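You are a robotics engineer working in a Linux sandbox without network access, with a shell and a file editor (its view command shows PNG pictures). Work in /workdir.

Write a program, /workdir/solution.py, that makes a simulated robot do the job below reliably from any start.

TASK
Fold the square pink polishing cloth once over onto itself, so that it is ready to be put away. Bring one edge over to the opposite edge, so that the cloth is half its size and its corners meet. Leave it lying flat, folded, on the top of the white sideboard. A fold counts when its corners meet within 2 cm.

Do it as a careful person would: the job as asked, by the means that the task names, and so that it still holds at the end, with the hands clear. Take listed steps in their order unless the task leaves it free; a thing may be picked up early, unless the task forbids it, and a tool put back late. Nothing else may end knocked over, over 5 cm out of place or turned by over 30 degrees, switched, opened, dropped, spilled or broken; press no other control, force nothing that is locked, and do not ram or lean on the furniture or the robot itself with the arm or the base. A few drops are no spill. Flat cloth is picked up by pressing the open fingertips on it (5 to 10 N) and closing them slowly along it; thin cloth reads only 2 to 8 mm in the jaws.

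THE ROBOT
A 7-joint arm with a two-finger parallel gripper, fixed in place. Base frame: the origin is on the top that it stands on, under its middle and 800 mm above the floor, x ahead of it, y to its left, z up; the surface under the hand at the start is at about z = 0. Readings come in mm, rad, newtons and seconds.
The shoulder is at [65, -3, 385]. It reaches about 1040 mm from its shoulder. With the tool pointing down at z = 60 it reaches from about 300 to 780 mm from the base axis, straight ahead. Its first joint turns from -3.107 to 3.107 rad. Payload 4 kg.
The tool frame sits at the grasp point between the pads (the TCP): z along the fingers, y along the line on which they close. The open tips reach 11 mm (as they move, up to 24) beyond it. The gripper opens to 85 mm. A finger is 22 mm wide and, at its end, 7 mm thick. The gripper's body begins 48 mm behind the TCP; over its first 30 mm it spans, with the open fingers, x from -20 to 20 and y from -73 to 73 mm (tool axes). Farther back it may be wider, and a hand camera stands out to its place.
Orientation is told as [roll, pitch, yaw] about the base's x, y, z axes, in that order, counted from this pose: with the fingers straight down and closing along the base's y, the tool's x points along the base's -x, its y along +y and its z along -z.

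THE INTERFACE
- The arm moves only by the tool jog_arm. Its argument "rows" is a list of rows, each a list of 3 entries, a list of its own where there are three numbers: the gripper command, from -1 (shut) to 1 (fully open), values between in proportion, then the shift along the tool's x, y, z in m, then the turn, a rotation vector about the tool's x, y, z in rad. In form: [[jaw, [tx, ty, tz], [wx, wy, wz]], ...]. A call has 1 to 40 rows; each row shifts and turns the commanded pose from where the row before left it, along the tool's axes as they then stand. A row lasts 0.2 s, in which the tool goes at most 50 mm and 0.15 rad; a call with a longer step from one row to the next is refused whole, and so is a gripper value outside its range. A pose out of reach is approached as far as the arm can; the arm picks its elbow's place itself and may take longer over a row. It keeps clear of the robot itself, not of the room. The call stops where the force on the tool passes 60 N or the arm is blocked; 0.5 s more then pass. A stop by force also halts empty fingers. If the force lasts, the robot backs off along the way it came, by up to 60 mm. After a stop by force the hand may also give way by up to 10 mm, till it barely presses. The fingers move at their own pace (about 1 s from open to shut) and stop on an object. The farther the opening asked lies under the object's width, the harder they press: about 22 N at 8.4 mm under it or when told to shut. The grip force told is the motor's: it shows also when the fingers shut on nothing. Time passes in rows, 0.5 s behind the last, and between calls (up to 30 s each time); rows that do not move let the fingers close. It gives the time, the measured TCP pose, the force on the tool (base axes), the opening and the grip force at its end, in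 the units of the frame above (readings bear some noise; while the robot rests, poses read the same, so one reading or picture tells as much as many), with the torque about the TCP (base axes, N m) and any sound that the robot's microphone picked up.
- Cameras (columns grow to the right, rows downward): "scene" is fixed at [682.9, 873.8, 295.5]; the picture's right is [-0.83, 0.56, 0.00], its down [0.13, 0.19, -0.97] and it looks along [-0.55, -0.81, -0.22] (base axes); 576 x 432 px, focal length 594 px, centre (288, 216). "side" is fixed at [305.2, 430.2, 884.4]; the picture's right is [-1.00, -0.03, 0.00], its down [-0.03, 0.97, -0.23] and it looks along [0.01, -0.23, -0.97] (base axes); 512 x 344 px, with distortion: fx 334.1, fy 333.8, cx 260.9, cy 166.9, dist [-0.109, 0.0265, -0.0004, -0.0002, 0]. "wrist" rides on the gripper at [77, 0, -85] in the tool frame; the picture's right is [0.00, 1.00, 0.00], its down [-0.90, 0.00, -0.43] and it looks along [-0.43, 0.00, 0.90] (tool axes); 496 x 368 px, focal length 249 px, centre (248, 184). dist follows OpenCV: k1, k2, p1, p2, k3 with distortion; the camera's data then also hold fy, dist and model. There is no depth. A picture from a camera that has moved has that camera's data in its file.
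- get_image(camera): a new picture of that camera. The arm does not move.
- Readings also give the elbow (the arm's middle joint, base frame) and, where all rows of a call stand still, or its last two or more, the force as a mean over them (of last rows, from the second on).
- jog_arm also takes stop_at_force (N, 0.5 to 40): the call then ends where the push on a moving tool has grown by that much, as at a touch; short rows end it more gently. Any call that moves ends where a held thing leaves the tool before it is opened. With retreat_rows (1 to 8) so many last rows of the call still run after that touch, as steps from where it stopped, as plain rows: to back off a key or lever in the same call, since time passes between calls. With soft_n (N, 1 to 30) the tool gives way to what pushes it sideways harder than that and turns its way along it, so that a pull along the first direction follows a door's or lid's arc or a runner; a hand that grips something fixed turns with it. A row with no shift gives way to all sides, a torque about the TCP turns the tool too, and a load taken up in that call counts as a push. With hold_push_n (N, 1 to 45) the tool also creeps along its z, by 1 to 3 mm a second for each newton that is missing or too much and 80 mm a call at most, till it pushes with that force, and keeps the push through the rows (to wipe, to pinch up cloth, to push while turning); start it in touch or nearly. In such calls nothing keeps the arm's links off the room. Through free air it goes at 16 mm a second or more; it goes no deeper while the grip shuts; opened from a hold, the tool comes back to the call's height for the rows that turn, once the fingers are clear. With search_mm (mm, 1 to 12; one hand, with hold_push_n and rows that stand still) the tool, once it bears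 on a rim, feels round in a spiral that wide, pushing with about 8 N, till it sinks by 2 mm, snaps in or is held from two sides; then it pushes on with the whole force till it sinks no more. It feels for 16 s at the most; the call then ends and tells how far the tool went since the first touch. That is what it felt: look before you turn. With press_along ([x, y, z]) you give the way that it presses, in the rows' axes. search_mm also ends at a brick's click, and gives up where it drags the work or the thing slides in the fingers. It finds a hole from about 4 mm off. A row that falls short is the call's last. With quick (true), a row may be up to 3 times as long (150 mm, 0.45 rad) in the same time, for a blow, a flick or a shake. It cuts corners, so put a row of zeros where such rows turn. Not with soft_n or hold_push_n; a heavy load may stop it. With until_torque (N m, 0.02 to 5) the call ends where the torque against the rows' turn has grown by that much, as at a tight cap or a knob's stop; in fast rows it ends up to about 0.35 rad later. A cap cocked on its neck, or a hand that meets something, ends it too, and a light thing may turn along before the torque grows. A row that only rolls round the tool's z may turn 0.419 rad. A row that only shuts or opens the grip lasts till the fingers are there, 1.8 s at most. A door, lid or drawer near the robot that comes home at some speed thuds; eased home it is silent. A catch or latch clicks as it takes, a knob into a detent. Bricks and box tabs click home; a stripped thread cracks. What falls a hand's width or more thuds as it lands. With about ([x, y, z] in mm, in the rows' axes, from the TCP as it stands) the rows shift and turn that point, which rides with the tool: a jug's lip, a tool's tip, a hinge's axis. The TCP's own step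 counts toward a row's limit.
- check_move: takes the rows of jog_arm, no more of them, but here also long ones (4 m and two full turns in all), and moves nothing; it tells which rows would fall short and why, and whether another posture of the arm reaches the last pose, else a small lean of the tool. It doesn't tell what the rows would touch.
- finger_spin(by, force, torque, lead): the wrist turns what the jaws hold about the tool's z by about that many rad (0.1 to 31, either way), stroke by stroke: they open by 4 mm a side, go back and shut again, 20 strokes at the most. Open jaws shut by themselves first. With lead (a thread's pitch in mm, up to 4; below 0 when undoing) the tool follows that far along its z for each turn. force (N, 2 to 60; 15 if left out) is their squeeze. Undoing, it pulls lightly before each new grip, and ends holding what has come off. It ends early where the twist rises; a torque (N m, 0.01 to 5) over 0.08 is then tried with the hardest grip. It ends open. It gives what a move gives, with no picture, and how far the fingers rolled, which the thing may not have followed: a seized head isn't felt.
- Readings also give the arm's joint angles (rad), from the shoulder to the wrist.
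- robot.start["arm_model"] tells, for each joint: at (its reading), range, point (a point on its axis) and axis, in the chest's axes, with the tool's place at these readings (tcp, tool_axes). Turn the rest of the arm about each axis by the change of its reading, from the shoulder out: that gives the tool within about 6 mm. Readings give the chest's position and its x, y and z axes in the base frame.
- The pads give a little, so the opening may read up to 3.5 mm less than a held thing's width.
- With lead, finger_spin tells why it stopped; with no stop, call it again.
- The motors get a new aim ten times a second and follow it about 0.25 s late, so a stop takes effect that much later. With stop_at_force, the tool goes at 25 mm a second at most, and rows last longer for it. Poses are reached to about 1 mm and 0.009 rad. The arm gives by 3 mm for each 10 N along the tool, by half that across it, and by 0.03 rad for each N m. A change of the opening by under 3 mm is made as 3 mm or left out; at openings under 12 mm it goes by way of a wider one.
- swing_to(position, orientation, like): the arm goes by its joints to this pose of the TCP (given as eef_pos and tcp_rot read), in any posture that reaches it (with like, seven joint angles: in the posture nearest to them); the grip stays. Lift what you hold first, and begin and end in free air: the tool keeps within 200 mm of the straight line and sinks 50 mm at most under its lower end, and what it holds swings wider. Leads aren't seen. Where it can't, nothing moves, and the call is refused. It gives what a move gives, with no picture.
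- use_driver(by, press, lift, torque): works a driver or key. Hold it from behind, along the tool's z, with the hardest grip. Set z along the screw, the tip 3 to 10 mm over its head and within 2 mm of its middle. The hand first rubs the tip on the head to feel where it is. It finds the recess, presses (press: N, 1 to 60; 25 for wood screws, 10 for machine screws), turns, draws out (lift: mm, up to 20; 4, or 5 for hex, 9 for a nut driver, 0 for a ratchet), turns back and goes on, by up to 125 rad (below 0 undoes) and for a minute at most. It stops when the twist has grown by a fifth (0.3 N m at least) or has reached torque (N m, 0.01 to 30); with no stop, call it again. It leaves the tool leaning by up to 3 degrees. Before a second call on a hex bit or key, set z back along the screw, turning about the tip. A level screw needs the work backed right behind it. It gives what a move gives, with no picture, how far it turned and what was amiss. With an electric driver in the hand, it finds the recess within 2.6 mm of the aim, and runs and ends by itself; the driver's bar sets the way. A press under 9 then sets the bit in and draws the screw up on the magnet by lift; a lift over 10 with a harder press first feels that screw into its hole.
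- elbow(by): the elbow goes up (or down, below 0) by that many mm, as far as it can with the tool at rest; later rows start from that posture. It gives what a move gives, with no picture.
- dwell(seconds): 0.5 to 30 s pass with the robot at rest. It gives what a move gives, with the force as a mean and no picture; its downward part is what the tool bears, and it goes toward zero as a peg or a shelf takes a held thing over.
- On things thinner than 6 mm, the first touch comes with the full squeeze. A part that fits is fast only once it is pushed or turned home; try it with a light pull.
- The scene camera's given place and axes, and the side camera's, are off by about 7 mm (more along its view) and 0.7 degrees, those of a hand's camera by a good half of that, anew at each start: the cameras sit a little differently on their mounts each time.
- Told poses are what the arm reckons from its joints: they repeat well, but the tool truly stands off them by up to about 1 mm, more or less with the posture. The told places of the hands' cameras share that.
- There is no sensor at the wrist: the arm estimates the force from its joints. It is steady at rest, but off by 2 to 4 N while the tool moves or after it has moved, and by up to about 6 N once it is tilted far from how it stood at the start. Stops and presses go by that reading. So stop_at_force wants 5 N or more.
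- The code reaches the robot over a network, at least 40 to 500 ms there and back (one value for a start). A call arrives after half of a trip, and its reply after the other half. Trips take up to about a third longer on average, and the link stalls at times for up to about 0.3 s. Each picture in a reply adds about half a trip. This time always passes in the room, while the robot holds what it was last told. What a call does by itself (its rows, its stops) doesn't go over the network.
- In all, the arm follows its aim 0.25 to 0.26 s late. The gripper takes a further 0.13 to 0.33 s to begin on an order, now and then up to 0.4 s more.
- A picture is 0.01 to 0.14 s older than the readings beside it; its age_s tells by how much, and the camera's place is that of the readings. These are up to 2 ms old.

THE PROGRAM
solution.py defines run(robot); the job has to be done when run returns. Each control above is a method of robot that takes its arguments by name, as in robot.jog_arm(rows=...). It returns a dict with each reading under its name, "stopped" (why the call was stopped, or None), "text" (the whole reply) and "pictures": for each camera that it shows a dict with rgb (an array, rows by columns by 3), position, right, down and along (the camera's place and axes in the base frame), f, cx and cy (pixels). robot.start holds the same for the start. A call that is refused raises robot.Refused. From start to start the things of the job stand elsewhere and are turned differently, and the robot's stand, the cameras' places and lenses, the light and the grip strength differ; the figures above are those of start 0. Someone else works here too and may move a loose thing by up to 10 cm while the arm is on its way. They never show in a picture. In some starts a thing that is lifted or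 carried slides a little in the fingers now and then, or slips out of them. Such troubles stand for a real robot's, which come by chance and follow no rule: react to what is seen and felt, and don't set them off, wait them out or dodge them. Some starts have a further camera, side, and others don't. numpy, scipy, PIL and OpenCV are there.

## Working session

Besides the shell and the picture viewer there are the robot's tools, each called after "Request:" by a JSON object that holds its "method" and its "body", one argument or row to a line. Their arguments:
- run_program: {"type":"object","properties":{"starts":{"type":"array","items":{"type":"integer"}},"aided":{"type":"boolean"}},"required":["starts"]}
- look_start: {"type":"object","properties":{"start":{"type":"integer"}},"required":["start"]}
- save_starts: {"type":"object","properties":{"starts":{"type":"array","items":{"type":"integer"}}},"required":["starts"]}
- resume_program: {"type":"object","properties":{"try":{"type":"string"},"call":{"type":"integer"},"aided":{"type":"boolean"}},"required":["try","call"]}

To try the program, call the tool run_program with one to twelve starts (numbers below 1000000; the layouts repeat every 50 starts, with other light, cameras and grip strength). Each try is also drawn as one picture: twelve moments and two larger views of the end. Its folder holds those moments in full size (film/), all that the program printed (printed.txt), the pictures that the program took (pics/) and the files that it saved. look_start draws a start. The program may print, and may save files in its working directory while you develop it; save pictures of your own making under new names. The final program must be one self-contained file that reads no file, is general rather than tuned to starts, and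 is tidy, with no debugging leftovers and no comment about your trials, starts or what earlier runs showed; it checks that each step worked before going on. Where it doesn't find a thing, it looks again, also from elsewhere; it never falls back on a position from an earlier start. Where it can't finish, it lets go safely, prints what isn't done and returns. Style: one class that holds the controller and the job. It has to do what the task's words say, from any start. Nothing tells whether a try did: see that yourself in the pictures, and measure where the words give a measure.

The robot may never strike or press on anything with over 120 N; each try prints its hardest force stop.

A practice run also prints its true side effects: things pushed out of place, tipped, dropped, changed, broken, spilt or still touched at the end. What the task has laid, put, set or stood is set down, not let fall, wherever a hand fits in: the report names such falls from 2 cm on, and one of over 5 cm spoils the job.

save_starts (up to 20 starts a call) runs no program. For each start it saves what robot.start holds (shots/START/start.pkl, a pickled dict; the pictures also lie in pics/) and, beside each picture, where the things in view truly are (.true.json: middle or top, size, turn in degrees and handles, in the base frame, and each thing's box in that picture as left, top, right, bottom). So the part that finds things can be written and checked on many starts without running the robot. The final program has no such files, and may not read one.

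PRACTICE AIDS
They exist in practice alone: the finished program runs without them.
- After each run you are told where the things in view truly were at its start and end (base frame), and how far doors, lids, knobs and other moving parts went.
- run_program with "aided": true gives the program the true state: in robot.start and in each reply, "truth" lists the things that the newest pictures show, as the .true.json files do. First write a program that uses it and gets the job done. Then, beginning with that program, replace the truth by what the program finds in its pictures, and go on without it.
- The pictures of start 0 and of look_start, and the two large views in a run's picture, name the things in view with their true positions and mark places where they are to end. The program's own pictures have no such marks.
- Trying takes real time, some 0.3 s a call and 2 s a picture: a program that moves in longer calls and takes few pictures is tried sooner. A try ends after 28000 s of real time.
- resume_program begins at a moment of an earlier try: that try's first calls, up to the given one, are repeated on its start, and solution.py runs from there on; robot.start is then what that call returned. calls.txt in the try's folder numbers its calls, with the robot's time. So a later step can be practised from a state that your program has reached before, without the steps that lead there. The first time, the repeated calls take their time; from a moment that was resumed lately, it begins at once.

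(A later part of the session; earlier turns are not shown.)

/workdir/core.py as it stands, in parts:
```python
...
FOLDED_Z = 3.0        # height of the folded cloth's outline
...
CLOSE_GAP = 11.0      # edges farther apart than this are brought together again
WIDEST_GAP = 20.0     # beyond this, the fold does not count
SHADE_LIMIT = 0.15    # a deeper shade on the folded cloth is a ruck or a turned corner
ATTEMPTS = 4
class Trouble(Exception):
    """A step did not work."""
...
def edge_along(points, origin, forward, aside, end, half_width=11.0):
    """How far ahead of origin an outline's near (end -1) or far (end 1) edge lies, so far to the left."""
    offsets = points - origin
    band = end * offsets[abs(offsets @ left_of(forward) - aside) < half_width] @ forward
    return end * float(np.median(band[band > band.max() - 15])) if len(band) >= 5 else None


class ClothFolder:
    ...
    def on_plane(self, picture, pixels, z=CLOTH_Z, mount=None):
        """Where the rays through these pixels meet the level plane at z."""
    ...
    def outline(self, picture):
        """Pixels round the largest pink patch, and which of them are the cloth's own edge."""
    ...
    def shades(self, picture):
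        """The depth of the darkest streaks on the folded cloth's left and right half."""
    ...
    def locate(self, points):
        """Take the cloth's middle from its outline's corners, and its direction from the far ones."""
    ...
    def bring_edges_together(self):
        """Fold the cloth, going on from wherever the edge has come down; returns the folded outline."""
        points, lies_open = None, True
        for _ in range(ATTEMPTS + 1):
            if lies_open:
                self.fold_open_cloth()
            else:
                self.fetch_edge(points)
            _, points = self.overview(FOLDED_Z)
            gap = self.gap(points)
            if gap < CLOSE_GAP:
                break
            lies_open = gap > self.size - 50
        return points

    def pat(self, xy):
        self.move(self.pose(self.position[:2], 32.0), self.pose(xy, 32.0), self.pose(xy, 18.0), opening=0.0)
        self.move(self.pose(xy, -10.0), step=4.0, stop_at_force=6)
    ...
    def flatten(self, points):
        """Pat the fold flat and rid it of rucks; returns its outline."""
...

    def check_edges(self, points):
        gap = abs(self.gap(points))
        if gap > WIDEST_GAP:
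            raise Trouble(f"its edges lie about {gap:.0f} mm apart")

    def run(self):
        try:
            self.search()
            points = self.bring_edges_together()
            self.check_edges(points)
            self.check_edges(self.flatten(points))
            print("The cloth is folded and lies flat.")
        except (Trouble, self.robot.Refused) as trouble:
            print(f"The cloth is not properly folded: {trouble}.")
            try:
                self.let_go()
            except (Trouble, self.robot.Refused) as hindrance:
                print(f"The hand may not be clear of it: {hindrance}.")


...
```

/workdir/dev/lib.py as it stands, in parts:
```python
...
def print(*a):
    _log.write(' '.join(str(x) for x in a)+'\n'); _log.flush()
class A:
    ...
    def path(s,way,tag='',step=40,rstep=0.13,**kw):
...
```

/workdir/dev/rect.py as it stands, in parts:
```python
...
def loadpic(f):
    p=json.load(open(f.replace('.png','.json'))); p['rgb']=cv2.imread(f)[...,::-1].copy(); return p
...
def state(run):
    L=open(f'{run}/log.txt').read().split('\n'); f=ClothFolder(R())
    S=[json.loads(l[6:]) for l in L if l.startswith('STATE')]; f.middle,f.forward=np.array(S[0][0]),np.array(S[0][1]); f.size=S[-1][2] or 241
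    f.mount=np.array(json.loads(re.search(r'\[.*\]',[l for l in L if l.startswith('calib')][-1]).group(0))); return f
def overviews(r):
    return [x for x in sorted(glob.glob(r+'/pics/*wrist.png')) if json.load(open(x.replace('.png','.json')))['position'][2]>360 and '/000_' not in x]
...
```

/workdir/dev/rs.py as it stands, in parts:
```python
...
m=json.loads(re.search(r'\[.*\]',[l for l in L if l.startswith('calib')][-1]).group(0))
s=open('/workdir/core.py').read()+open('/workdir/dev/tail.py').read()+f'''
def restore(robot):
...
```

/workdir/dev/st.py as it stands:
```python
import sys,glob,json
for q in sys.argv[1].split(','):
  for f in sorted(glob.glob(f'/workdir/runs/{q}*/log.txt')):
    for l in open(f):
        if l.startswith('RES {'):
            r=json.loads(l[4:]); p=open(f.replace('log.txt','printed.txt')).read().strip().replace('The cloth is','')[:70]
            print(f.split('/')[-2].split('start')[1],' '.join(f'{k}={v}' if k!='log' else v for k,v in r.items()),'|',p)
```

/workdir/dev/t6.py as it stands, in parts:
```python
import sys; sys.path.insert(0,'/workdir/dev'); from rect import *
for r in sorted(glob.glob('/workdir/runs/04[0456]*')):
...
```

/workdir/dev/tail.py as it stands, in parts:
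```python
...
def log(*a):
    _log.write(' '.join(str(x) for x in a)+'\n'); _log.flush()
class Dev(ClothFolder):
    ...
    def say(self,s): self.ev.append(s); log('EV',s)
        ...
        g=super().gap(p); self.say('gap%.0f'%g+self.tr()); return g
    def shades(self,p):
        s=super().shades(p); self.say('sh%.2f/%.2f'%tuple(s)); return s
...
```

```bash
cd /workdir && python3 - <<'E'
s=open('core.py').read()
s=s.replace("SHADE_LIMIT = 0.15    # a deeper","SHADE_LIMIT = 0.10    # a deeper")
s=s.replace('''    def check_edges(self, points):
        gap = abs(self.gap(points))
        if gap > WIDEST_GAP:
            raise Trouble(f"its edges lie about {gap:.0f} mm apart")
''','''    def check_corners(self, points):
        askew = max(np.ptp(points @ self.left) - self.size, 0.0)
        apart = np.hypot(self.gap(points), askew)
        if apart > WIDEST_GAP:
            raise Trouble(f"its corners lie about {apart:.0f} mm apart")
''')
s=s.replace("self.check_edges(","self.check_corners(")
s=s.replace("WIDEST_GAP = 20.0     # beyond this, the fold does not count","WIDEST_GAP = 20.0     # with corners farther apart, the fold does not count")
open('core.py','w').write(s)
t=open('dev/tail.py').read()
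if 'check_corners' not in t:
    t=t.replace("    def shades(self,p):","    def check_corners(self,p):\n        self.say('ask%.0f'%(np.ptp(p@self.left)-self.size)); super().check_corners(p)\n    def shades(self,p):")
open('dev/tail.py','w').write(t)
E
cat dev/g5.py; cat core.py dev/tail.py dev/g5.py > solution.py
```

```text
class D2(Dev):
    late=False
    def shove(self):
        r=self.r; keep=(self.middle,self.forward); u=unit([1,1])
        T=r.choice([-1,1])*r.uniform(.15,.75) if r.random()<.7 else 0.0
        while True:
            o=r.uniform(-100,100,2); t=T; half=121*(abs(np.cos(t))+abs(np.sin(t)))
            if 30<np.linalg.norm(o)<100 and (T or o[0]>30) and o[1]-half>-182 and o[1]+half<235 and o[0]+half<220: break
        self.say('SHOVE%.0f,%.0f,%.2f'%(*o,t))
        ClothFolder.touch_down(self,self.middle,70.); ClothFolder.slide(self,self.middle+o[0]*u+o[1]*left_of(u),t); self.rise(60); self.middle,self.forward=keep
    def touch_down(self,xy,opening,clear=12.):
        if self.late and opening==PINCH_OPENING: self.late=False; self.shove()
        super().touch_down(xy,opening,clear)
def run(robot):
    d=D2(robot); d.r=seeded(robot)
    def f():
        if d.r.random()<.5: d.late=True
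        else:
            d.search(); d.forward=unit(d.middle); d.overview(); d.shove(); d.move((np.array(robot.start['eef_pos']),d.axes)); d.middle=d.forward=None
        d.run()
    go(d,robot,f)
```

Request:
{"method": "run_program", "body": {
  "starts": [256],
  "aided": true
}}

```text
start 256: the program ran to its end; ended at 137 s after 66 calls; force stops 0; side effects: none; picture: runs/050_start256/film.png
truly, at the start (base frame, mm): polishing cloth middle [439.0, 309.0, 1.0], its own corners [[431.0, 484.0, 1.0], [268.0, 309.0, 1.0], [443.0, 143.0, 1.0], [606.0, 317.0, 1.0]], 100% lying open; sideboard top top [406.0, 301.0, 0.0], turned -135.0 degrees
truly, at the end (base frame, mm): polishing cloth middle [484.0, 335.0, 2.0], its own corners [[437.0, 465.0, 1.0], [438.0, 463.0, 3.0], [607.0, 294.0, 4.0], [605.0, 290.0, 1.0]], 52% lying open; sideboard top top [406.0, 301.0, 0.0], turned -135.0 degrees; top right findings cabinet drawer middle [700.0, 438.0, 248.0], slid to 0.0 (shut 0.0, open 125.0); second right findings cabinet drawer middle [700.0, 438.0, 175.0], slid to 0.0 (shut 0.0, open 125.0); third right findings cabinet drawer middle [700.0, 438.0, 102.0], slid to 0.0 (shut 0.0, open 125.0); top third findings cabinet drawer middle [768.0, 507.0, 248.0], slid to 0.0 (shut 0.0, open 125.0); second third findings cabinet drawer middle [768.0, 507.0, 175.0], slid to 0.0 (shut 0.0, open 125.0); bottom right findings cabinet drawer middle [700.0, 438.0, 29.0], slid to 0.0 (shut 0.0, open 125.0); third third findings cabinet drawer middle [768.0, 507.0, 102.0], slid to 0.0 (shut 0.0, open 125.0); bottom third findings cabinet drawer middle [768.0, 507.0, 29.0], slid to 0.0 (shut 0.0, open 125.0); top second findings cabinet drawer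 middle [837.0, 575.0, 248.0], slid to 0.0 (shut 0.0, open 125.0)
truly, parts that move: top right findings cabinet drawer slides from 0 (shut) to 125 (open) mm: 0 at the start, 0 to 0 on the way, 0 at the end; second right findings cabinet drawer slides from 0 (shut) to 125 (open) mm: 0 at the start, 0 to 0 on the way, 0 at the end; third right findings cabinet drawer slides from 0 (shut) to 125 (open) mm: 0 at the start, 0 to 0 on the way, 0 at the end; top third findings cabinet drawer slides from 0 (shut) to 125 (open) mm: 0 at the start, 0 to 0 on the way, 0 at the end; bottom right findings cabinet drawer slides from 0 (shut) to 125 (open) mm: 0 at the start, 0 to 0 on the way, 0 at the end; second third findings cabinet drawer slides from 0 (shut) to 125 (open) mm: 0 at the start, 0 to 0 on the way, 0 at the end; top second findings cabinet drawer slides from 0 (shut) to 125 (open) mm: 0 at the start, 0 to 0 on the way, 0 at the end; third third findings cabinet drawer slides from 0 (shut) to 125 (open) mm: 0 at the start, 0 to 0 on the way, 0 at the end
The cloth is folded and lies flat.
```

```bash
cd /workdir && python3 dev/st.py 050; cp core.py solution.py; awk 'length>120' solution.py; python3 -m pyflakes solution.py 2>&1 | head
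```

```text
256 ev=-179 t=136.8 SHOVE94,-31,0.00 slide92/0.0 pinch21.3/-12.1 w1.9 gap1[[4,3],[0,-3]]z14 ask15 gap1[[4,3],[0,-3]]z14 sh0.04/0.04 ask8 gap3[[4,1],[-1,-2]]z11 |  folded and lies flat.
python3.13: No module named pyflakes
```

Request:
{"method": "run_program", "body": {
  "starts": [500,503,507,511,514,518]
}}

```text
start 500: the program ran to its end; ended at 99 s after 42 calls; force stops 0; side effects: none; picture: runs/051_start500/film.png
truly, at the start (base frame, mm): polishing cloth middle [403.0, 273.0, 1.0], its own corners [[396.0, 448.0, 1.0], [233.0, 274.0, 1.0], [408.0, 107.0, 1.0], [571.0, 282.0, 1.0]], 100% lying open; sideboard top top [370.0, 266.0, 0.0], turned -135.0 degrees; top right findings cabinet drawer middle [664.0, 403.0, 248.0], slid to 0.0 (shut 0.0, open 125.0); second right findings cabinet drawer middle [664.0, 403.0, 175.0], slid to 0.0 (shut 0.0, open 125.0)
truly, at the end (base frame, mm): polishing cloth middle [438.0, 307.0, 2.0], its own corners [[390.0, 437.0, 1.0], [393.0, 434.0, 3.0], [561.0, 266.0, 4.0], [559.0, 264.0, 1.0]], 51% lying open; sideboard top top [370.0, 266.0, 0.0], turned -135.0 degrees; top right findings cabinet drawer middle [664.0, 403.0, 248.0], slid to 0.0 (shut 0.0, open 125.0); second right findings cabinet drawer middle [664.0, 403.0, 175.0], slid to 0.0 (shut 0.0, open 125.0); third right findings cabinet drawer middle [664.0, 403.0, 102.0], slid to 0.0 (shut 0.0, open 125.0); top third findings cabinet drawer middle [733.0, 472.0, 248.0], slid to 0.0 (shut 0.0, open 125.0); second third findings cabinet drawer middle [733.0, 472.0, 175.0], slid to 0.0 (shut 0.0, open 125.0); bottom right findings cabinet drawer middle [664.0, 403.0, 29.0], slid to 0.0 (shut 0.0, open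 125.0); third third findings cabinet drawer middle [733.0, 472.0, 102.0], slid to 0.0 (shut 0.0, open 125.0); bottom third findings cabinet drawer middle [733.0, 472.0, 29.0], slid to 0.0 (shut 0.0, open 125.0); second second findings cabinet drawer middle [801.0, 540.0, 175.0], slid to 0.0 (shut 0.0, open 125.0)
truly, parts that move: top right findings cabinet drawer slides from 0 (shut) to 125 (open) mm: 0 at the start, 0 to 0 on the way, 0 at the end; second right findings cabinet drawer slides from 0 (shut) to 125 (open) mm: 0 at the start, 0 to 0 on the way, 0 at the end; third right findings cabinet drawer slides from 0 (shut) to 125 (open) mm: 0 at the start, 0 to 0 on the way, 0 at the end; top third findings cabinet drawer slides from 0 (shut) to 125 (open) mm: 0 at the start, 0 to 0 on the way, 0 at the end; bottom right findings cabinet drawer slides from 0 (shut) to 125 (open) mm: 0 at the start, 0 to 0 on the way, 0 at the end; second third findings cabinet drawer slides from 0 (shut) to 125 (open) mm: 0 at the start, 0 to 0 on the way, 0 at the end; third third findings cabinet drawer slides from 0 (shut) to 125 (open) mm: 0 at the start, 0 to 0 on the way, 0 at the end; bottom third findings cabinet drawer slides from 0 (shut) to 125 (open) mm: 0 at the start, 0 to 0 on the way, 0 at the end
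The cloth is folded and lies flat.

start 503: the program ran to its end; ended at 90 s after 42 calls; force stops 0; side effects: none; picture: runs/051_start503/film.png
truly, at the start (base frame, mm): polishing cloth middle [403.0, 344.0, 1.0], its own corners [[396.0, 519.0, 1.0], [233.0, 345.0, 1.0], [408.0, 178.0, 1.0], [571.0, 352.0, 1.0]], 100% lying open; sideboard top top [370.0, 337.0, 0.0], turned -135.0 degrees
truly, at the end (base frame, mm): polishing cloth middle [438.0, 380.0, 2.0], its own corners [[390.0, 510.0, 1.0], [392.0, 507.0, 3.0], [561.0, 339.0, 4.0], [560.0, 337.0, 1.0]], 51% lying open; sideboard top top [370.0, 337.0, 0.0], turned -135.0 degrees; top right findings cabinet drawer middle [664.0, 474.0, 248.0], slid to 0.0 (shut 0.0, open 125.0); second right findings cabinet drawer middle [664.0, 474.0, 175.0], slid to 0.0 (shut 0.0, open 125.0); third right findings cabinet drawer middle [664.0, 474.0, 102.0], slid to 0.0 (shut 0.0, open 125.0); top third findings cabinet drawer middle [733.0, 542.0, 248.0], slid to 0.0 (shut 0.0, open 125.0); second third findings cabinet drawer middle [733.0, 542.0, 175.0], slid to 0.0 (shut 0.0, open 125.0); bottom right findings cabinet drawer middle [664.0, 474.0, 29.0], slid to 0.0 (shut 0.0, open 125.0); third third findings cabinet drawer middle [733.0, 542.0, 102.0], slid to 0.0 (shut 0.0, open 125.0); bottom third findings cabinet drawer middle [733.0, 542.0, 29.0], slid to 0.0 (shut 0.0, open 125.0)
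truly, parts that move: top right findings cabinet drawer slides from 0 (shut) to 125 (open) mm: 0 at the start, 0 to 0 on the way, 0 at the end; second right findings cabinet drawer slides from 0 (shut) to 125 (open) mm: 0 at the start, 0 to 0 on the way, 0 at the end; third right findings cabinet drawer slides from 0 (shut) to 125 (open) mm: 0 at the start, 0 to 0 on the way, 0 at the end; top third findings cabinet drawer slides from 0 (shut) to 125 (open) mm: 0 at the start, 0 to 0 on the way, 0 at the end; bottom right findings cabinet drawer slides from 0 (shut) to 125 (open) mm: 0 at the start, 0 to 0 on the way, 0 at the end; second third findings cabinet drawer slides from 0 (shut) to 125 (open) mm: 0 at the start, 0 to 0 on the way, 0 at the end; bottom third findings cabinet drawer slides from 0 (shut) to 125 (open) mm: 0 at the start, 0 to 0 on the way, 0 at the end; third third findings cabinet drawer slides from 0 (shut) to 125 (open) mm: 0 at the start, 0 to 0 on the way, 0 at the end
The cloth is folded and lies flat.

start 507: the program ran to its end; ended at 105 s after 42 calls; force stops 0; side effects: none; picture: runs/051_start507/film.png
truly, at the start (base frame, mm): polishing cloth middle [439.0, 309.0, 1.0], its own corners [[431.0, 484.0, 1.0], [268.0, 309.0, 1.0], [443.0, 143.0, 1.0], [606.0, 317.0, 1.0]], 100% lying open; sideboard top top [406.0, 301.0, 0.0], turned -135.0 degrees; top right findings cabinet drawer middle [700.0, 438.0, 248.0], slid to 0.0 (shut 0.0, open 125.0); second right findings cabinet drawer middle [700.0, 438.0, 175.0], slid to 0.0 (shut 0.0, open 125.0); third right findings cabinet drawer middle [700.0, 438.0, 102.0], slid to 0.0 (shut 0.0, open 125.0); bottom right findings cabinet drawer middle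 [700.0, 438.0, 29.0], slid to 0.0 (shut 0.0, open 125.0)
truly, at the end (base frame, mm): polishing cloth middle [474.0, 344.0, 2.0], its own corners [[426.0, 472.0, 1.0], [428.0, 471.0, 3.0], [598.0, 304.0, 4.0], [596.0, 300.0, 1.0]], 52% lying open; sideboard top top [406.0, 301.0, 0.0], turned -135.0 degrees; top right findings cabinet drawer middle [700.0, 438.0, 248.0], slid to 0.0 (shut 0.0, open 125.0); second right findings cabinet drawer middle [700.0, 438.0, 175.0], slid to 0.0 (shut 0.0, open 125.0); third right findings cabinet drawer middle [700.0, 438.0, 102.0], slid to 0.0 (shut 0.0, open 125.0); top third findings cabinet drawer middle [768.0, 507.0, 248.0], slid to 0.0 (shut 0.0, open 125.0); second third findings cabinet drawer middle [768.0, 507.0, 175.0], slid to 0.0 (shut 0.0, open 125.0); bottom right findings cabinet drawer middle [700.0, 438.0, 29.0], slid to 0.0 (shut 0.0, open 125.0); third third findings cabinet drawer middle [768.0, 507.0, 102.0], slid to 0.0 (shut 0.0, open 125.0); bottom third findings cabinet drawer middle [768.0, 507.0, 29.0], slid to 0.0 (shut 0.0, open 125.0); second second findings cabinet drawer middle [837.0, 575.0, 175.0], slid to 0.0 (shut 0.0, open 125.0)
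truly, parts that move: top right findings cabinet drawer slides from 0 (shut) to 125 (open) mm: 0 at the start, 0 to 0 on the way, 0 at the end; second right findings cabinet drawer slides from 0 (shut) to 125 (open) mm: 0 at the start, 0 to 0 on the way, 0 at the end; third right findings cabinet drawer slides from 0 (shut) to 125 (open) mm: 0 at the start, 0 to 0 on the way, 0 at the end; bottom right findings cabinet drawer slides from 0 (shut) to 125 (open) mm: 0 at the start, 0 to 0 on the way, 0 at the end; top third findings cabinet drawer slides from 0 (shut) to 125 (open) mm: 0 at the start, 0 to 0 on the way, 0 at the end; second third findings cabinet drawer slides from 0 (shut) to 125 (open) mm: 0 at the start, 0 to 0 on the way, 0 at the end; third third findings cabinet drawer slides from 0 (shut) to 125 (open) mm: 0 at the start, 0 to 0 on the way, 0 at the end; top sideboard drawer slides from 0 (shut) to 308 (open) mm: 0 at the start, 0 to 0 on the way, 0 at the end
The cloth is folded and lies flat.

start 511: the program ran to its end; ended at 86 s after 42 calls; force stops 0; side effects: none; picture: runs/051_start511/film.png
truly, at the start (base frame, mm): polishing cloth middle [403.0, 344.0, 1.0], its own corners [[396.0, 519.0, 1.0], [233.0, 345.0, 1.0], [408.0, 178.0, 1.0], [571.0, 352.0, 1.0]], 100% lying open; sideboard top top [370.0, 337.0, 0.0], turned -135.0 degrees; top right findings cabinet drawer middle [664.0, 474.0, 248.0], slid to 0.0 (shut 0.0, open 125.0); second right findings cabinet drawer middle [664.0, 474.0, 175.0], slid to 0.0 (shut 0.0, open 125.0); third right findings cabinet drawer middle [664.0, 474.0, 102.0], slid to 0.0 (shut 0.0, open 125.0); bottom right findings cabinet drawer middle [664.0, 474.0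, 29.0], slid to 0.0 (shut 0.0, open 125.0); top sideboard drawer middle [324.0, 383.0, -170.0], slid to 0.0 (shut 0.0, open 308.0); top third findings cabinet drawer middle [733.0, 542.0, 248.0], slid to 0.0 (shut 0.0, open 125.0); second third findings cabinet drawer middle [733.0, 542.0, 175.0], slid to 0.0 (shut 0.0, open 125.0); third third findings cabinet drawer middle [733.0, 542.0, 102.0], slid to 0.0 (shut 0.0, open 125.0)
truly, at the end (base frame, mm): polishing cloth middle [437.0, 380.0, 2.0], its own corners [[386.0, 509.0, 1.0], [388.0, 506.0, 3.0], [560.0, 341.0, 4.0], [559.0, 340.0, 1.0]], 51% lying open; sideboard top top [370.0, 337.0, 0.0], turned -135.0 degrees; top right findings cabinet drawer middle [664.0, 474.0, 248.0], slid to 0.0 (shut 0.0, open 125.0); second right findings cabinet drawer middle [664.0, 474.0, 175.0], slid to 0.0 (shut 0.0, open 125.0); third right findings cabinet drawer middle [664.0, 474.0, 102.0], slid to 0.0 (shut 0.0, open 125.0); top third findings cabinet drawer middle [733.0, 542.0, 248.0], slid to 0.0 (shut 0.0, open 125.0); second third findings cabinet drawer middle [733.0, 542.0, 175.0], slid to 0.0 (shut 0.0, open 125.0); bottom right findings cabinet drawer middle [664.0, 474.0, 29.0], slid to 0.0 (shut 0.0, open 125.0); third third findings cabinet drawer middle [733.0, 542.0, 102.0], slid to 0.0 (shut 0.0, open 125.0); bottom third findings cabinet drawer middle [733.0, 542.0, 29.0], slid to 0.0 (shut 0.0, open 125.0); second second findings cabinet drawer middle [801.0, 611.0, 175.0], slid to 0.0 (shut 0.0, open 125.0)
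truly, parts that move: top right findings cabinet drawer slides from 0 (shut) to 125 (open) mm: 0 at the start, 0 to 0 on the way, 0 at the end; second right findings cabinet drawer slides from 0 (shut) to 125 (open) mm: 0 at the start, 0 to 0 on the way, 0 at the end; third right findings cabinet drawer slides from 0 (shut) to 125 (open) mm: 0 at the start, 0 to 0 on the way, 0 at the end; bottom right findings cabinet drawer slides from 0 (shut) to 125 (open) mm: 0 at the start, 0 to 0 on the way, 0 at the end; top sideboard drawer slides from 0 (shut) to 308 (open) mm: 0 at the start, 0 to 0 on the way, 0 at the end; top third findings cabinet drawer slides from 0 (shut) to 125 (open) mm: 0 at the start, 0 to 0 on the way, 0 at the end; second third findings cabinet drawer slides from 0 (shut) to 125 (open) mm: 0 at the start, 0 to 0 on the way, 0 at the end; third third findings cabinet drawer slides from 0 (shut) to 125 (open) mm: 0 at the start, 0 to 0 on the way, 0 at the end
The cloth is folded and lies flat.

start 514: the program ran to its end; ended at 89 s after 42 calls; force stops 0; side effects: none; picture: runs/051_start514/film.png
truly, at the start (base frame, mm): polishing cloth middle [439.0, 309.0, 1.0], its own corners [[431.0, 484.0, 1.0], [268.0, 309.0, 1.0], [443.0, 143.0, 1.0], [606.0, 317.0, 1.0]], 100% lying open; sideboard top top [406.0, 301.0, 0.0], turned -135.0 degrees; top right findings cabinet drawer middle [700.0, 438.0, 248.0], slid to 0.0 (shut 0.0, open 125.0); second right findings cabinet drawer middle [700.0, 438.0, 175.0], slid to 0.0 (shut 0.0, open 125.0); third right findings cabinet drawer middle [700.0, 438.0, 102.0], slid to 0.0 (shut 0.0, open 125.0); top sideboard drawer middle [359.0, 348.0, -170.0], slid to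 0.0 (shut 0.0, open 308.0); bottom right findings cabinet drawer middle [700.0, 438.0, 29.0], slid to 0.0 (shut 0.0, open 125.0); top third findings cabinet drawer middle [768.0, 507.0, 248.0], slid to 0.0 (shut 0.0, open 125.0)
truly, at the end (base frame, mm): polishing cloth middle [474.0, 346.0, 2.0], its own corners [[425.0, 475.0, 1.0], [426.0, 472.0, 3.0], [597.0, 306.0, 4.0], [596.0, 304.0, 1.0]], 51% lying open; sideboard top top [406.0, 301.0, 0.0], turned -135.0 degrees; top right findings cabinet drawer middle [700.0, 438.0, 248.0], slid to 0.0 (shut 0.0, open 125.0); second right findings cabinet drawer middle [700.0, 438.0, 175.0], slid to 0.0 (shut 0.0, open 125.0); third right findings cabinet drawer middle [700.0, 438.0, 102.0], slid to 0.0 (shut 0.0, open 125.0); top third findings cabinet drawer middle [768.0, 507.0, 248.0], slid to 0.0 (shut 0.0, open 125.0); second third findings cabinet drawer middle [768.0, 507.0, 175.0], slid to 0.0 (shut 0.0, open 125.0); bottom right findings cabinet drawer middle [700.0, 438.0, 29.0], slid to 0.0 (shut 0.0, open 125.0); third third findings cabinet drawer middle [768.0, 507.0, 102.0], slid to 0.0 (shut 0.0, open 125.0); bottom third findings cabinet drawer middle [768.0, 507.0, 29.0], slid to 0.0 (shut 0.0, open 125.0); top second findings cabinet drawer middle [837.0, 575.0, 248.0], slid to 0.0 (shut 0.0, open 125.0); second second findings cabinet drawer middle [837.0, 575.0, 175.0], slid to 0.0 (shut 0.0, open 125.0)
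truly, parts that move: top right findings cabinet drawer slides from 0 (shut) to 125 (open) mm: 0 at the start, 0 to 0 on the way, 0 at the end; second right findings cabinet drawer slides from 0 (shut) to 125 (open) mm: 0 at the start, 0 to 0 on the way, 0 at the end; third right findings cabinet drawer slides from 0 (shut) to 125 (open) mm: 0 at the start, 0 to 0 on the way, 0 at the end; top sideboard drawer slides from 0 (shut) to 308 (open) mm: 0 at the start, 0 to 0 on the way, 0 at the end; bottom right findings cabinet drawer slides from 0 (shut) to 125 (open) mm: 0 at the start, 0 to 0 on the way, 0 at the end; top third findings cabinet drawer slides from 0 (shut) to 125 (open) mm: 0 at the start, 0 to 0 on the way, 0 at the end; second third findings cabinet drawer slides from 0 (shut) to 125 (open) mm: 0 at the start, 0 to 0 on the way, 0 at the end; third third findings cabinet drawer slides from 0 (shut) to 125 (open) mm: 0 at the start, 0 to 0 on the way, 0 at the end
The cloth is folded and lies flat.

start 518: the program ran to its end; ended at 96 s after 42 calls; force stops 0; side effects: none; picture: runs/051_start518/film.png
truly, at the start (base frame, mm): polishing cloth middle [474.0, 344.0, 1.0], its own corners [[467.0, 519.0, 1.0], [304.0, 345.0, 1.0], [479.0, 178.0, 1.0], [642.0, 352.0, 1.0]], 100% lying open; sideboard top top [441.0, 337.0, 0.0], turned -135.0 degrees; top right findings cabinet drawer middle [735.0, 474.0, 248.0], slid to 0.0 (shut 0.0, open 125.0); second right findings cabinet drawer middle [735.0, 474.0, 175.0], slid to 0.0 (shut 0.0, open 125.0); third right findings cabinet drawer middle [735.0, 474.0, 102.0], slid to 0.0 (shut 0.0, open 125.0); bottom right findings cabinet drawer middle [735.0, 474.0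, 29.0], slid to 0.0 (shut 0.0, open 125.0); second third findings cabinet drawer middle [803.0, 542.0, 175.0], slid to 0.0 (shut 0.0, open 125.0); third third findings cabinet drawer middle [803.0, 542.0, 102.0], slid to 0.0 (shut 0.0, open 125.0)
truly, at the end (base frame, mm): polishing cloth middle [507.0, 379.0, 2.0], its own corners [[459.0, 507.0, 1.0], [460.0, 505.0, 3.0], [631.0, 339.0, 4.0], [629.0, 336.0, 1.0]], 51% lying open; sideboard top top [441.0, 337.0, 0.0], turned -135.0 degrees; top right findings cabinet drawer middle [735.0, 474.0, 248.0], slid to 0.0 (shut 0.0, open 125.0); second right findings cabinet drawer middle [735.0, 474.0, 175.0], slid to 0.0 (shut 0.0, open 125.0); third right findings cabinet drawer middle [735.0, 474.0, 102.0], slid to 0.0 (shut 0.0, open 125.0); second third findings cabinet drawer middle [803.0, 542.0, 175.0], slid to 0.0 (shut 0.0, open 125.0); bottom right findings cabinet drawer middle [735.0, 474.0, 29.0], slid to 0.0 (shut 0.0, open 125.0); third third findings cabinet drawer middle [803.0, 542.0, 102.0], slid to 0.0 (shut 0.0, open 125.0); bottom third findings cabinet drawer middle [803.0, 542.0, 29.0], slid to 0.0 (shut 0.0, open 125.0)
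truly, parts that move: top right findings cabinet drawer slides from 0 (shut) to 125 (open) mm: 0 at the start, 0 to 0 on the way, 0 at the end; second right findings cabinet drawer slides from 0 (shut) to 125 (open) mm: 0 at the start, 0 to 0 on the way, 0 at the end; third right findings cabinet drawer slides from 0 (shut) to 125 (open) mm: 0 at the start, 0 to 0 on the way, 0 at the end; bottom right findings cabinet drawer slides from 0 (shut) to 125 (open) mm: 0 at the start, 0 to 0 on the way, 0 at the end; second third findings cabinet drawer slides from 0 (shut) to 125 (open) mm: 0 at the start, 0 to 0 on the way, 0 at the end; third third findings cabinet drawer slides from 0 (shut) to 125 (open) mm: 0 at the start, 0 to 0 on the way, 0 at the end; top sideboard drawer slides from 0 (shut) to 308 (open) mm: 0 at the start, 0 to 0 on the way, 0 at the end; bottom third findings cabinet drawer slides from 0 (shut) to 125 (open) mm: 0 at the start, 0 to 0 on the way, 0 at the end
The cloth is folded and lies flat.
```

View /workdir/runs/051_start514/film.png

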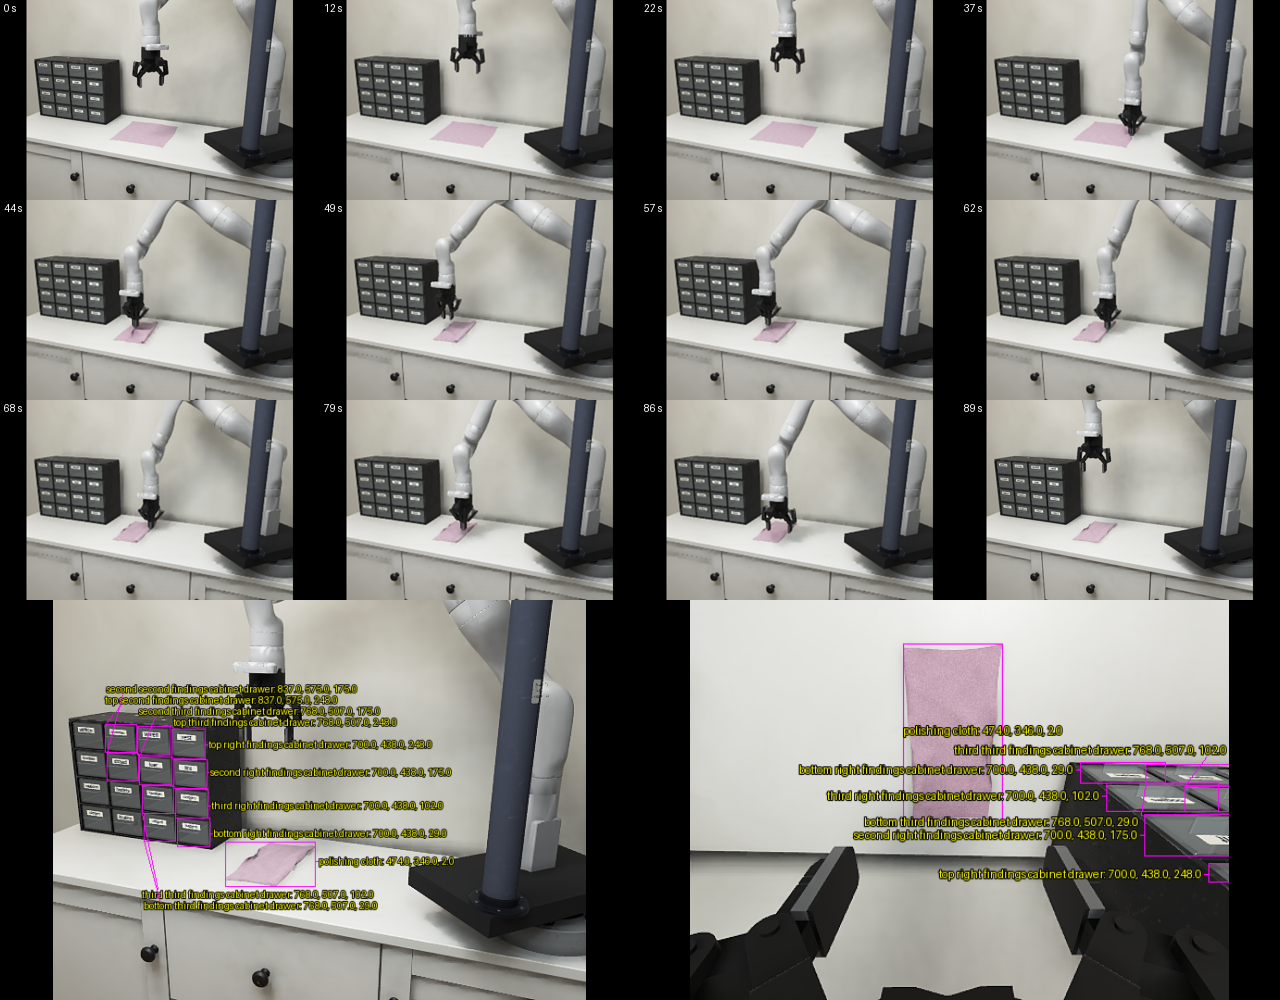

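```bash
cd /workdir && cat dev/rect.py | head -30; ls runs/051_start514/pics | head -30
```

```text
import sys,glob,re,json,cv2,numpy as np,os
sys.path.insert(0,'/workdir'); from core import *
def loadpic(f):
    p=json.load(open(f.replace('.png','.json'))); p['rgb']=cv2.imread(f)[...,::-1].copy(); return p
class R: start={'width':85}
def state(run):
    L=open(f'{run}/log.txt').read().split('\n'); f=ClothFolder(R())
    S=[json.loads(l[6:]) for l in L if l.startswith('STATE')]; f.middle,f.forward=np.array(S[0][0]),np.array(S[0][1]); f.size=S[-1][2] or 241
    f.mount=np.array(json.loads(re.search(r'\[.*\]',[l for l in L if l.startswith('calib')][-1]).group(0))); return f
def overviews(r):
    return [x for x in sorted(glob.glob(r+'/pics/*wrist.png')) if json.load(open(x.replace('.png','.json')))['position'][2]>360 and '/000_' not in x]
def rect(f,p,z=3,sc=1.0,l0=0):
    g=patch(f.middle,f.forward,np.arange(-140,160,1/sc),np.arange(160+l0,-150+l0,-1/sc))
    im=f.sample(p,p['rgb'][...,::-1],g,z).clip(0,255).astype(np.uint8).copy()
    for s in range(-100,151,50):
        for l in range(-100,151,50): cv2.circle(im,(int((s+140)*sc),int((160-l)*sc)),1,(255,0,0),-1)
    return im
if __name__=='__main__':
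    ims=[]
    for a in sys.argv[1:]:
        r,idx=a.split(':'); r=glob.glob(f'/workdir/runs/{r}')[0]; f=state(r); fs=overviews(r)
        for i in (idx.split(',') if idx!='all' else range(len(fs))):
            im=rect(f,loadpic(fs[int(i)]),sc=float(os.environ.get('SC',1)),l0=float(os.environ.get('L0',0))); cv2.putText(im,r.split('/')[-1][9:]+'/'+fs[int(i)].split('/')[-1][:3],(3,12),0,0.42,(255,0,0),1); ims.append(im)
    cols=int(os.environ.get('COLS',4))
    while len(ims)%cols and len(ims)>cols: ims.append(ims[0]*0)
    cv2.imwrite('/workdir/pics/m.png',np.vstack([np.hstack(ims[i:i+cols]) for i in range(0,len(ims),cols)]))
000_scene.json
000_scene.png
000_side.json
000_side.png
000_wrist.json
000_wrist.png
002_wrist.json
002_wrist.png
005_wrist.json
005_wrist.png
009_wrist.json
009_wrist.png
014_wrist.json
014_wrist.png
020_wrist.json
020_wrist.png
027_wrist.json
027_wrist.png
054_wrist.json
054_wrist.png
```

```bash
cd /workdir && cat > dev/ask.py <<'E'
import sys; sys.path.insert(0,'/workdir/dev')
from rect import *
for r in sorted(glob.glob('/workdir/runs/04[4-9]*')+glob.glob('/workdir/runs/050*')):
    try: f=state(r)
    except Exception as e: continue
    L=open(r+'/log.txt').read().split('\n'); S=[json.loads(l[6:]) for l in L if l.startswith('STATE')]
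    f.middle,f.forward=np.array(S[-1][0]),np.array(S[-1][1])
    p=loadpic(overviews(r)[-1]); px,cl=f.outline(p)
    if px is None: continue
    pts=f.on_plane(p,px,FOLDED_Z); f.locate(pts)
    try:
        e=[edge_along(pts,f.middle,f.left,-0.17*f.size,k) for k in (-1,1)]
        g=f.gap(pts)
    except Exception as ex: print(r,ex); continue
    last=[l for l in L if l.startswith('EV gap')]
    print(r[14:],'gap %.0f ptp %.0f sec %.0f'%(g,np.ptp(pts@f.left)-f.size,e[1]-e[0]-f.size if None not in e else np.nan),'sh %.2f %.2f'%tuple(f.shades(p)),last[-1][3:] if last else '')
E
python3 dev/ask.py
```

```text
044_start202 gap 4 ptp 10 sec -2 sh 0.02 0.04 gap4[[6,0],[3,-3]]z10
044_start203 gap 2 ptp 11 sec 0 sh 0.02 0.04 gap2[[0,-3],[2,-6]]z10
044_start302 gap 2 ptp 12 sec 2 sh 0.04 0.03 gap2[[-1,-4],[7,-8]]z11
044_start303 gap 2 ptp 14 sec 3 sh 0.02 0.05 gap3[[-4,-7],[8,-11]]z10
044_start352 gap 3 ptp 9 sec -2 sh 0.02 0.05 gap3[[3,-1],[2,-4]]z10
044_start353 gap 3 ptp 7 sec -0 sh 0.03 0.04 gap3[[6,4],[-4,0]]z10
044_start452 gap 2 ptp 7 sec -2 sh 0.03 0.05 gap2[[4,1],[-1,-1]]z10
044_start453 gap 3 ptp 15 sec 3 sh 0.03 0.07 gap3[[-4,-6],[3,-9]]z10
045_start202 gap 2 ptp 9 sec -2 sh 0.06 0.04 gap2[[2,-1],[0,-6]]z10
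045_start203 gap 4 ptp 9 sec -3 sh 0.05 0.05 gap4[[1,1],[-5,-2]]z10
045_start206 gap 2 ptp -19 sec -24 sh 0.03 0.20 gap-2[[-82,44],[4,-6]]z21
045_start210 gap 2 ptp 10 sec -1 sh 0.03 0.06 gap2[[-8,6],[-1,0]]z19
045_start253 gap 2 ptp 8 sec -3 sh 0.03 0.24 gap-2[[-80,46],[4,-6]]z21
045_start256 gap -4 ptp 11 sec -5 sh 0.17 0.04 
045_start302 gap 4 ptp 9 sec -2 sh 0.04 0.03 gap4[[1,1],[-4,-4]]z11
046_start159 gap 248 ptp -17 sec -23 sh 0.02 0.02 
046_start203 gap 246 ptp -16 sec -22 sh 0.02 0.02 
046_start206 gap 247 ptp -18 sec -22 sh 0.02 0.02 
046_start253 gap 246 ptp -14 sec -18 sh 0.02 0.02 
046_start302 gap 247 ptp -18 sec -22 sh 0.02 0.02 
047_start200 gap 3 ptp 9 sec -2 sh 0.03 0.04 gap3[[2,-1],[1,-5]]z10
047_start202 gap 3 ptp 9 sec -2 sh 0.04 0.04 gap3[[4,1],[-1,-3]]z10
047_start203 gap 251 ptp 8 sec -1 sh 0.02 0.03 gap250[[-238,-4],[-238,-5]]z2
047_start206 gap 2 ptp 9 sec -2 sh 0.03 0.04 gap2[[3,1],[-1,-3]]z11
047_start253 gap 3 ptp 8 sec -2 sh 0.04 0.04 gap3[[2,1],[-1,-4]]z11
047_start256 gap 246 ptp 5 sec -5 sh 0.02 0.03 
047_start302 gap 3 ptp 10 sec -2 sh 0.03 0.04 gap3[[3,0],[0,-4]]z10
048_start200 gap 3 ptp 10 sec -1 sh 0.03 0.04 gap3[[2,-3],[2,-5]]z10
048_start202 gap 3 ptp 9 sec -2 sh 0.02 0.04 gap3[[2,-1],[2,-4]]z10
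048_start203 gap 1 ptp 5 sec -3 sh 0.03 0.05 gap1[[5,3],[-3,-2]]z11
048_start206 gap 5 ptp 8 sec -1 sh 0.04 0.04 gap5[[7,4],[-2,-1]]z11
048_start253 gap 4 ptp 7 sec -2 sh 0.03 0.04 gap4[[4,-1],[0,-3]]z10
048_start302 gap 4 ptp 9 sec -2 sh 0.04 0.05 gap4[[6,3],[-1,-2]]z10
049_start203 gap 3 ptp 12 sec 0 sh 0.04 0.04 gap3[[-1,-4],[2,-6]]z11
049_start206 gap 1 ptp 9 sec -2 sh 0.11 0.04 gap1[[1,-1],[-78,-46]]z14
049_start253 gap 16 ptp 15 sec 2 sh 0.04 0.05 gap16[[6,-5],[17,-10]]z10
049_start256 gap 2 ptp 10 sec -2 sh 0.04 0.04 gap2[[4,-1],[-1,-4]]z11
049_start356 gap 18 ptp 17 sec 2 sh 0.05 0.04 gap18[[0,-9],[20,-15]]z15
050_start256 gap 3 ptp 8 sec -2 sh 0.04 0.04 gap3[[4,1],[-1,-2]]z11
```

```bash
cd /workdir && python3 - <<'E'
s=open('core.py').read()
old='''            if gap < CLOSE_GAP:
                break
            lies_open = gap > self.size - 50
        return points
'''
new='''            if gap < CLOSE_GAP:
                break
            lies_open = gap > self.size - 50
        if abs(gap) > WIDEST_GAP:
            raise Trouble(f"its edges lie about {abs(gap):.0f} mm apart")
        return points
'''
assert old in s; s=s.replace(old,new)
old='''            points = self.bring_edges_together()
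            self.check_corners(points)
            self.check_corners(self.flatten(points))
'''
new='''            points = self.bring_edges_together()
            points = self.flatten(points)
            self.check_corners(points)
'''
assert old in s; s=s.replace(old,new)
old='''    def check_corners(self, points):
'''
new='''    def check_corners(self, points):
        """Judge how well the corners meet by how much longer and wider the outline is than half the cloth."""
'''
assert old in s; s=s.replace(old,new)
open('core.py','w').write(s)
E
cp core.py solution.py; awk 'length>120' solution.py; python3 -c "import ast;ast.parse(open('solution.py').read())"; tail -45 solution.py
```

```text
            self.rise(50.0)
        self.touch_down(self.middle - 20 * side, 60.0, clear=22.0)
        self.slide(self.middle + (edge - 25) * side)
        self.slide(self.middle)
        self.rise(50.0)

    def flatten(self, points):
        """Pat the fold flat and rid it of rucks; returns its outline."""
        rucked_end = None
        for _ in range(ATTEMPTS):
            if rucked_end is not None:
                self.hang_out(rucked_end)
                _, points = self.overview(FOLDED_Z)
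            self.smooth(points)
            picture, points = self.overview(FOLDED_Z)
            left, right = self.shades(picture)
            if max(left, right) < SHADE_LIMIT:
                return points
            rucked_end = self.left if left > right else -self.left
        raise Trouble("its upper half is rucked")

    def check_corners(self, points):
        """Judge how well the corners meet by how much longer and wider the outline is than half the cloth."""
        askew = max(np.ptp(points @ self.left) - self.size, 0.0)
        apart = np.hypot(self.gap(points), askew)
        if apart > WIDEST_GAP:
            raise Trouble(f"its corners lie about {apart:.0f} mm apart")

    def run(self):
        try:
            self.search()
            points = self.bring_edges_together()
            points = self.flatten(points)
            self.check_corners(points)
            print("The cloth is folded and lies flat.")
        except (Trouble, self.robot.Refused) as trouble:
            print(f"The cloth is not properly folded: {trouble}.")
            try:
                self.let_go()
            except (Trouble, self.robot.Refused) as hindrance:
                print(f"The hand may not be clear of it: {hindrance}.")


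def run(robot):
    ClothFolder(robot).run()
```

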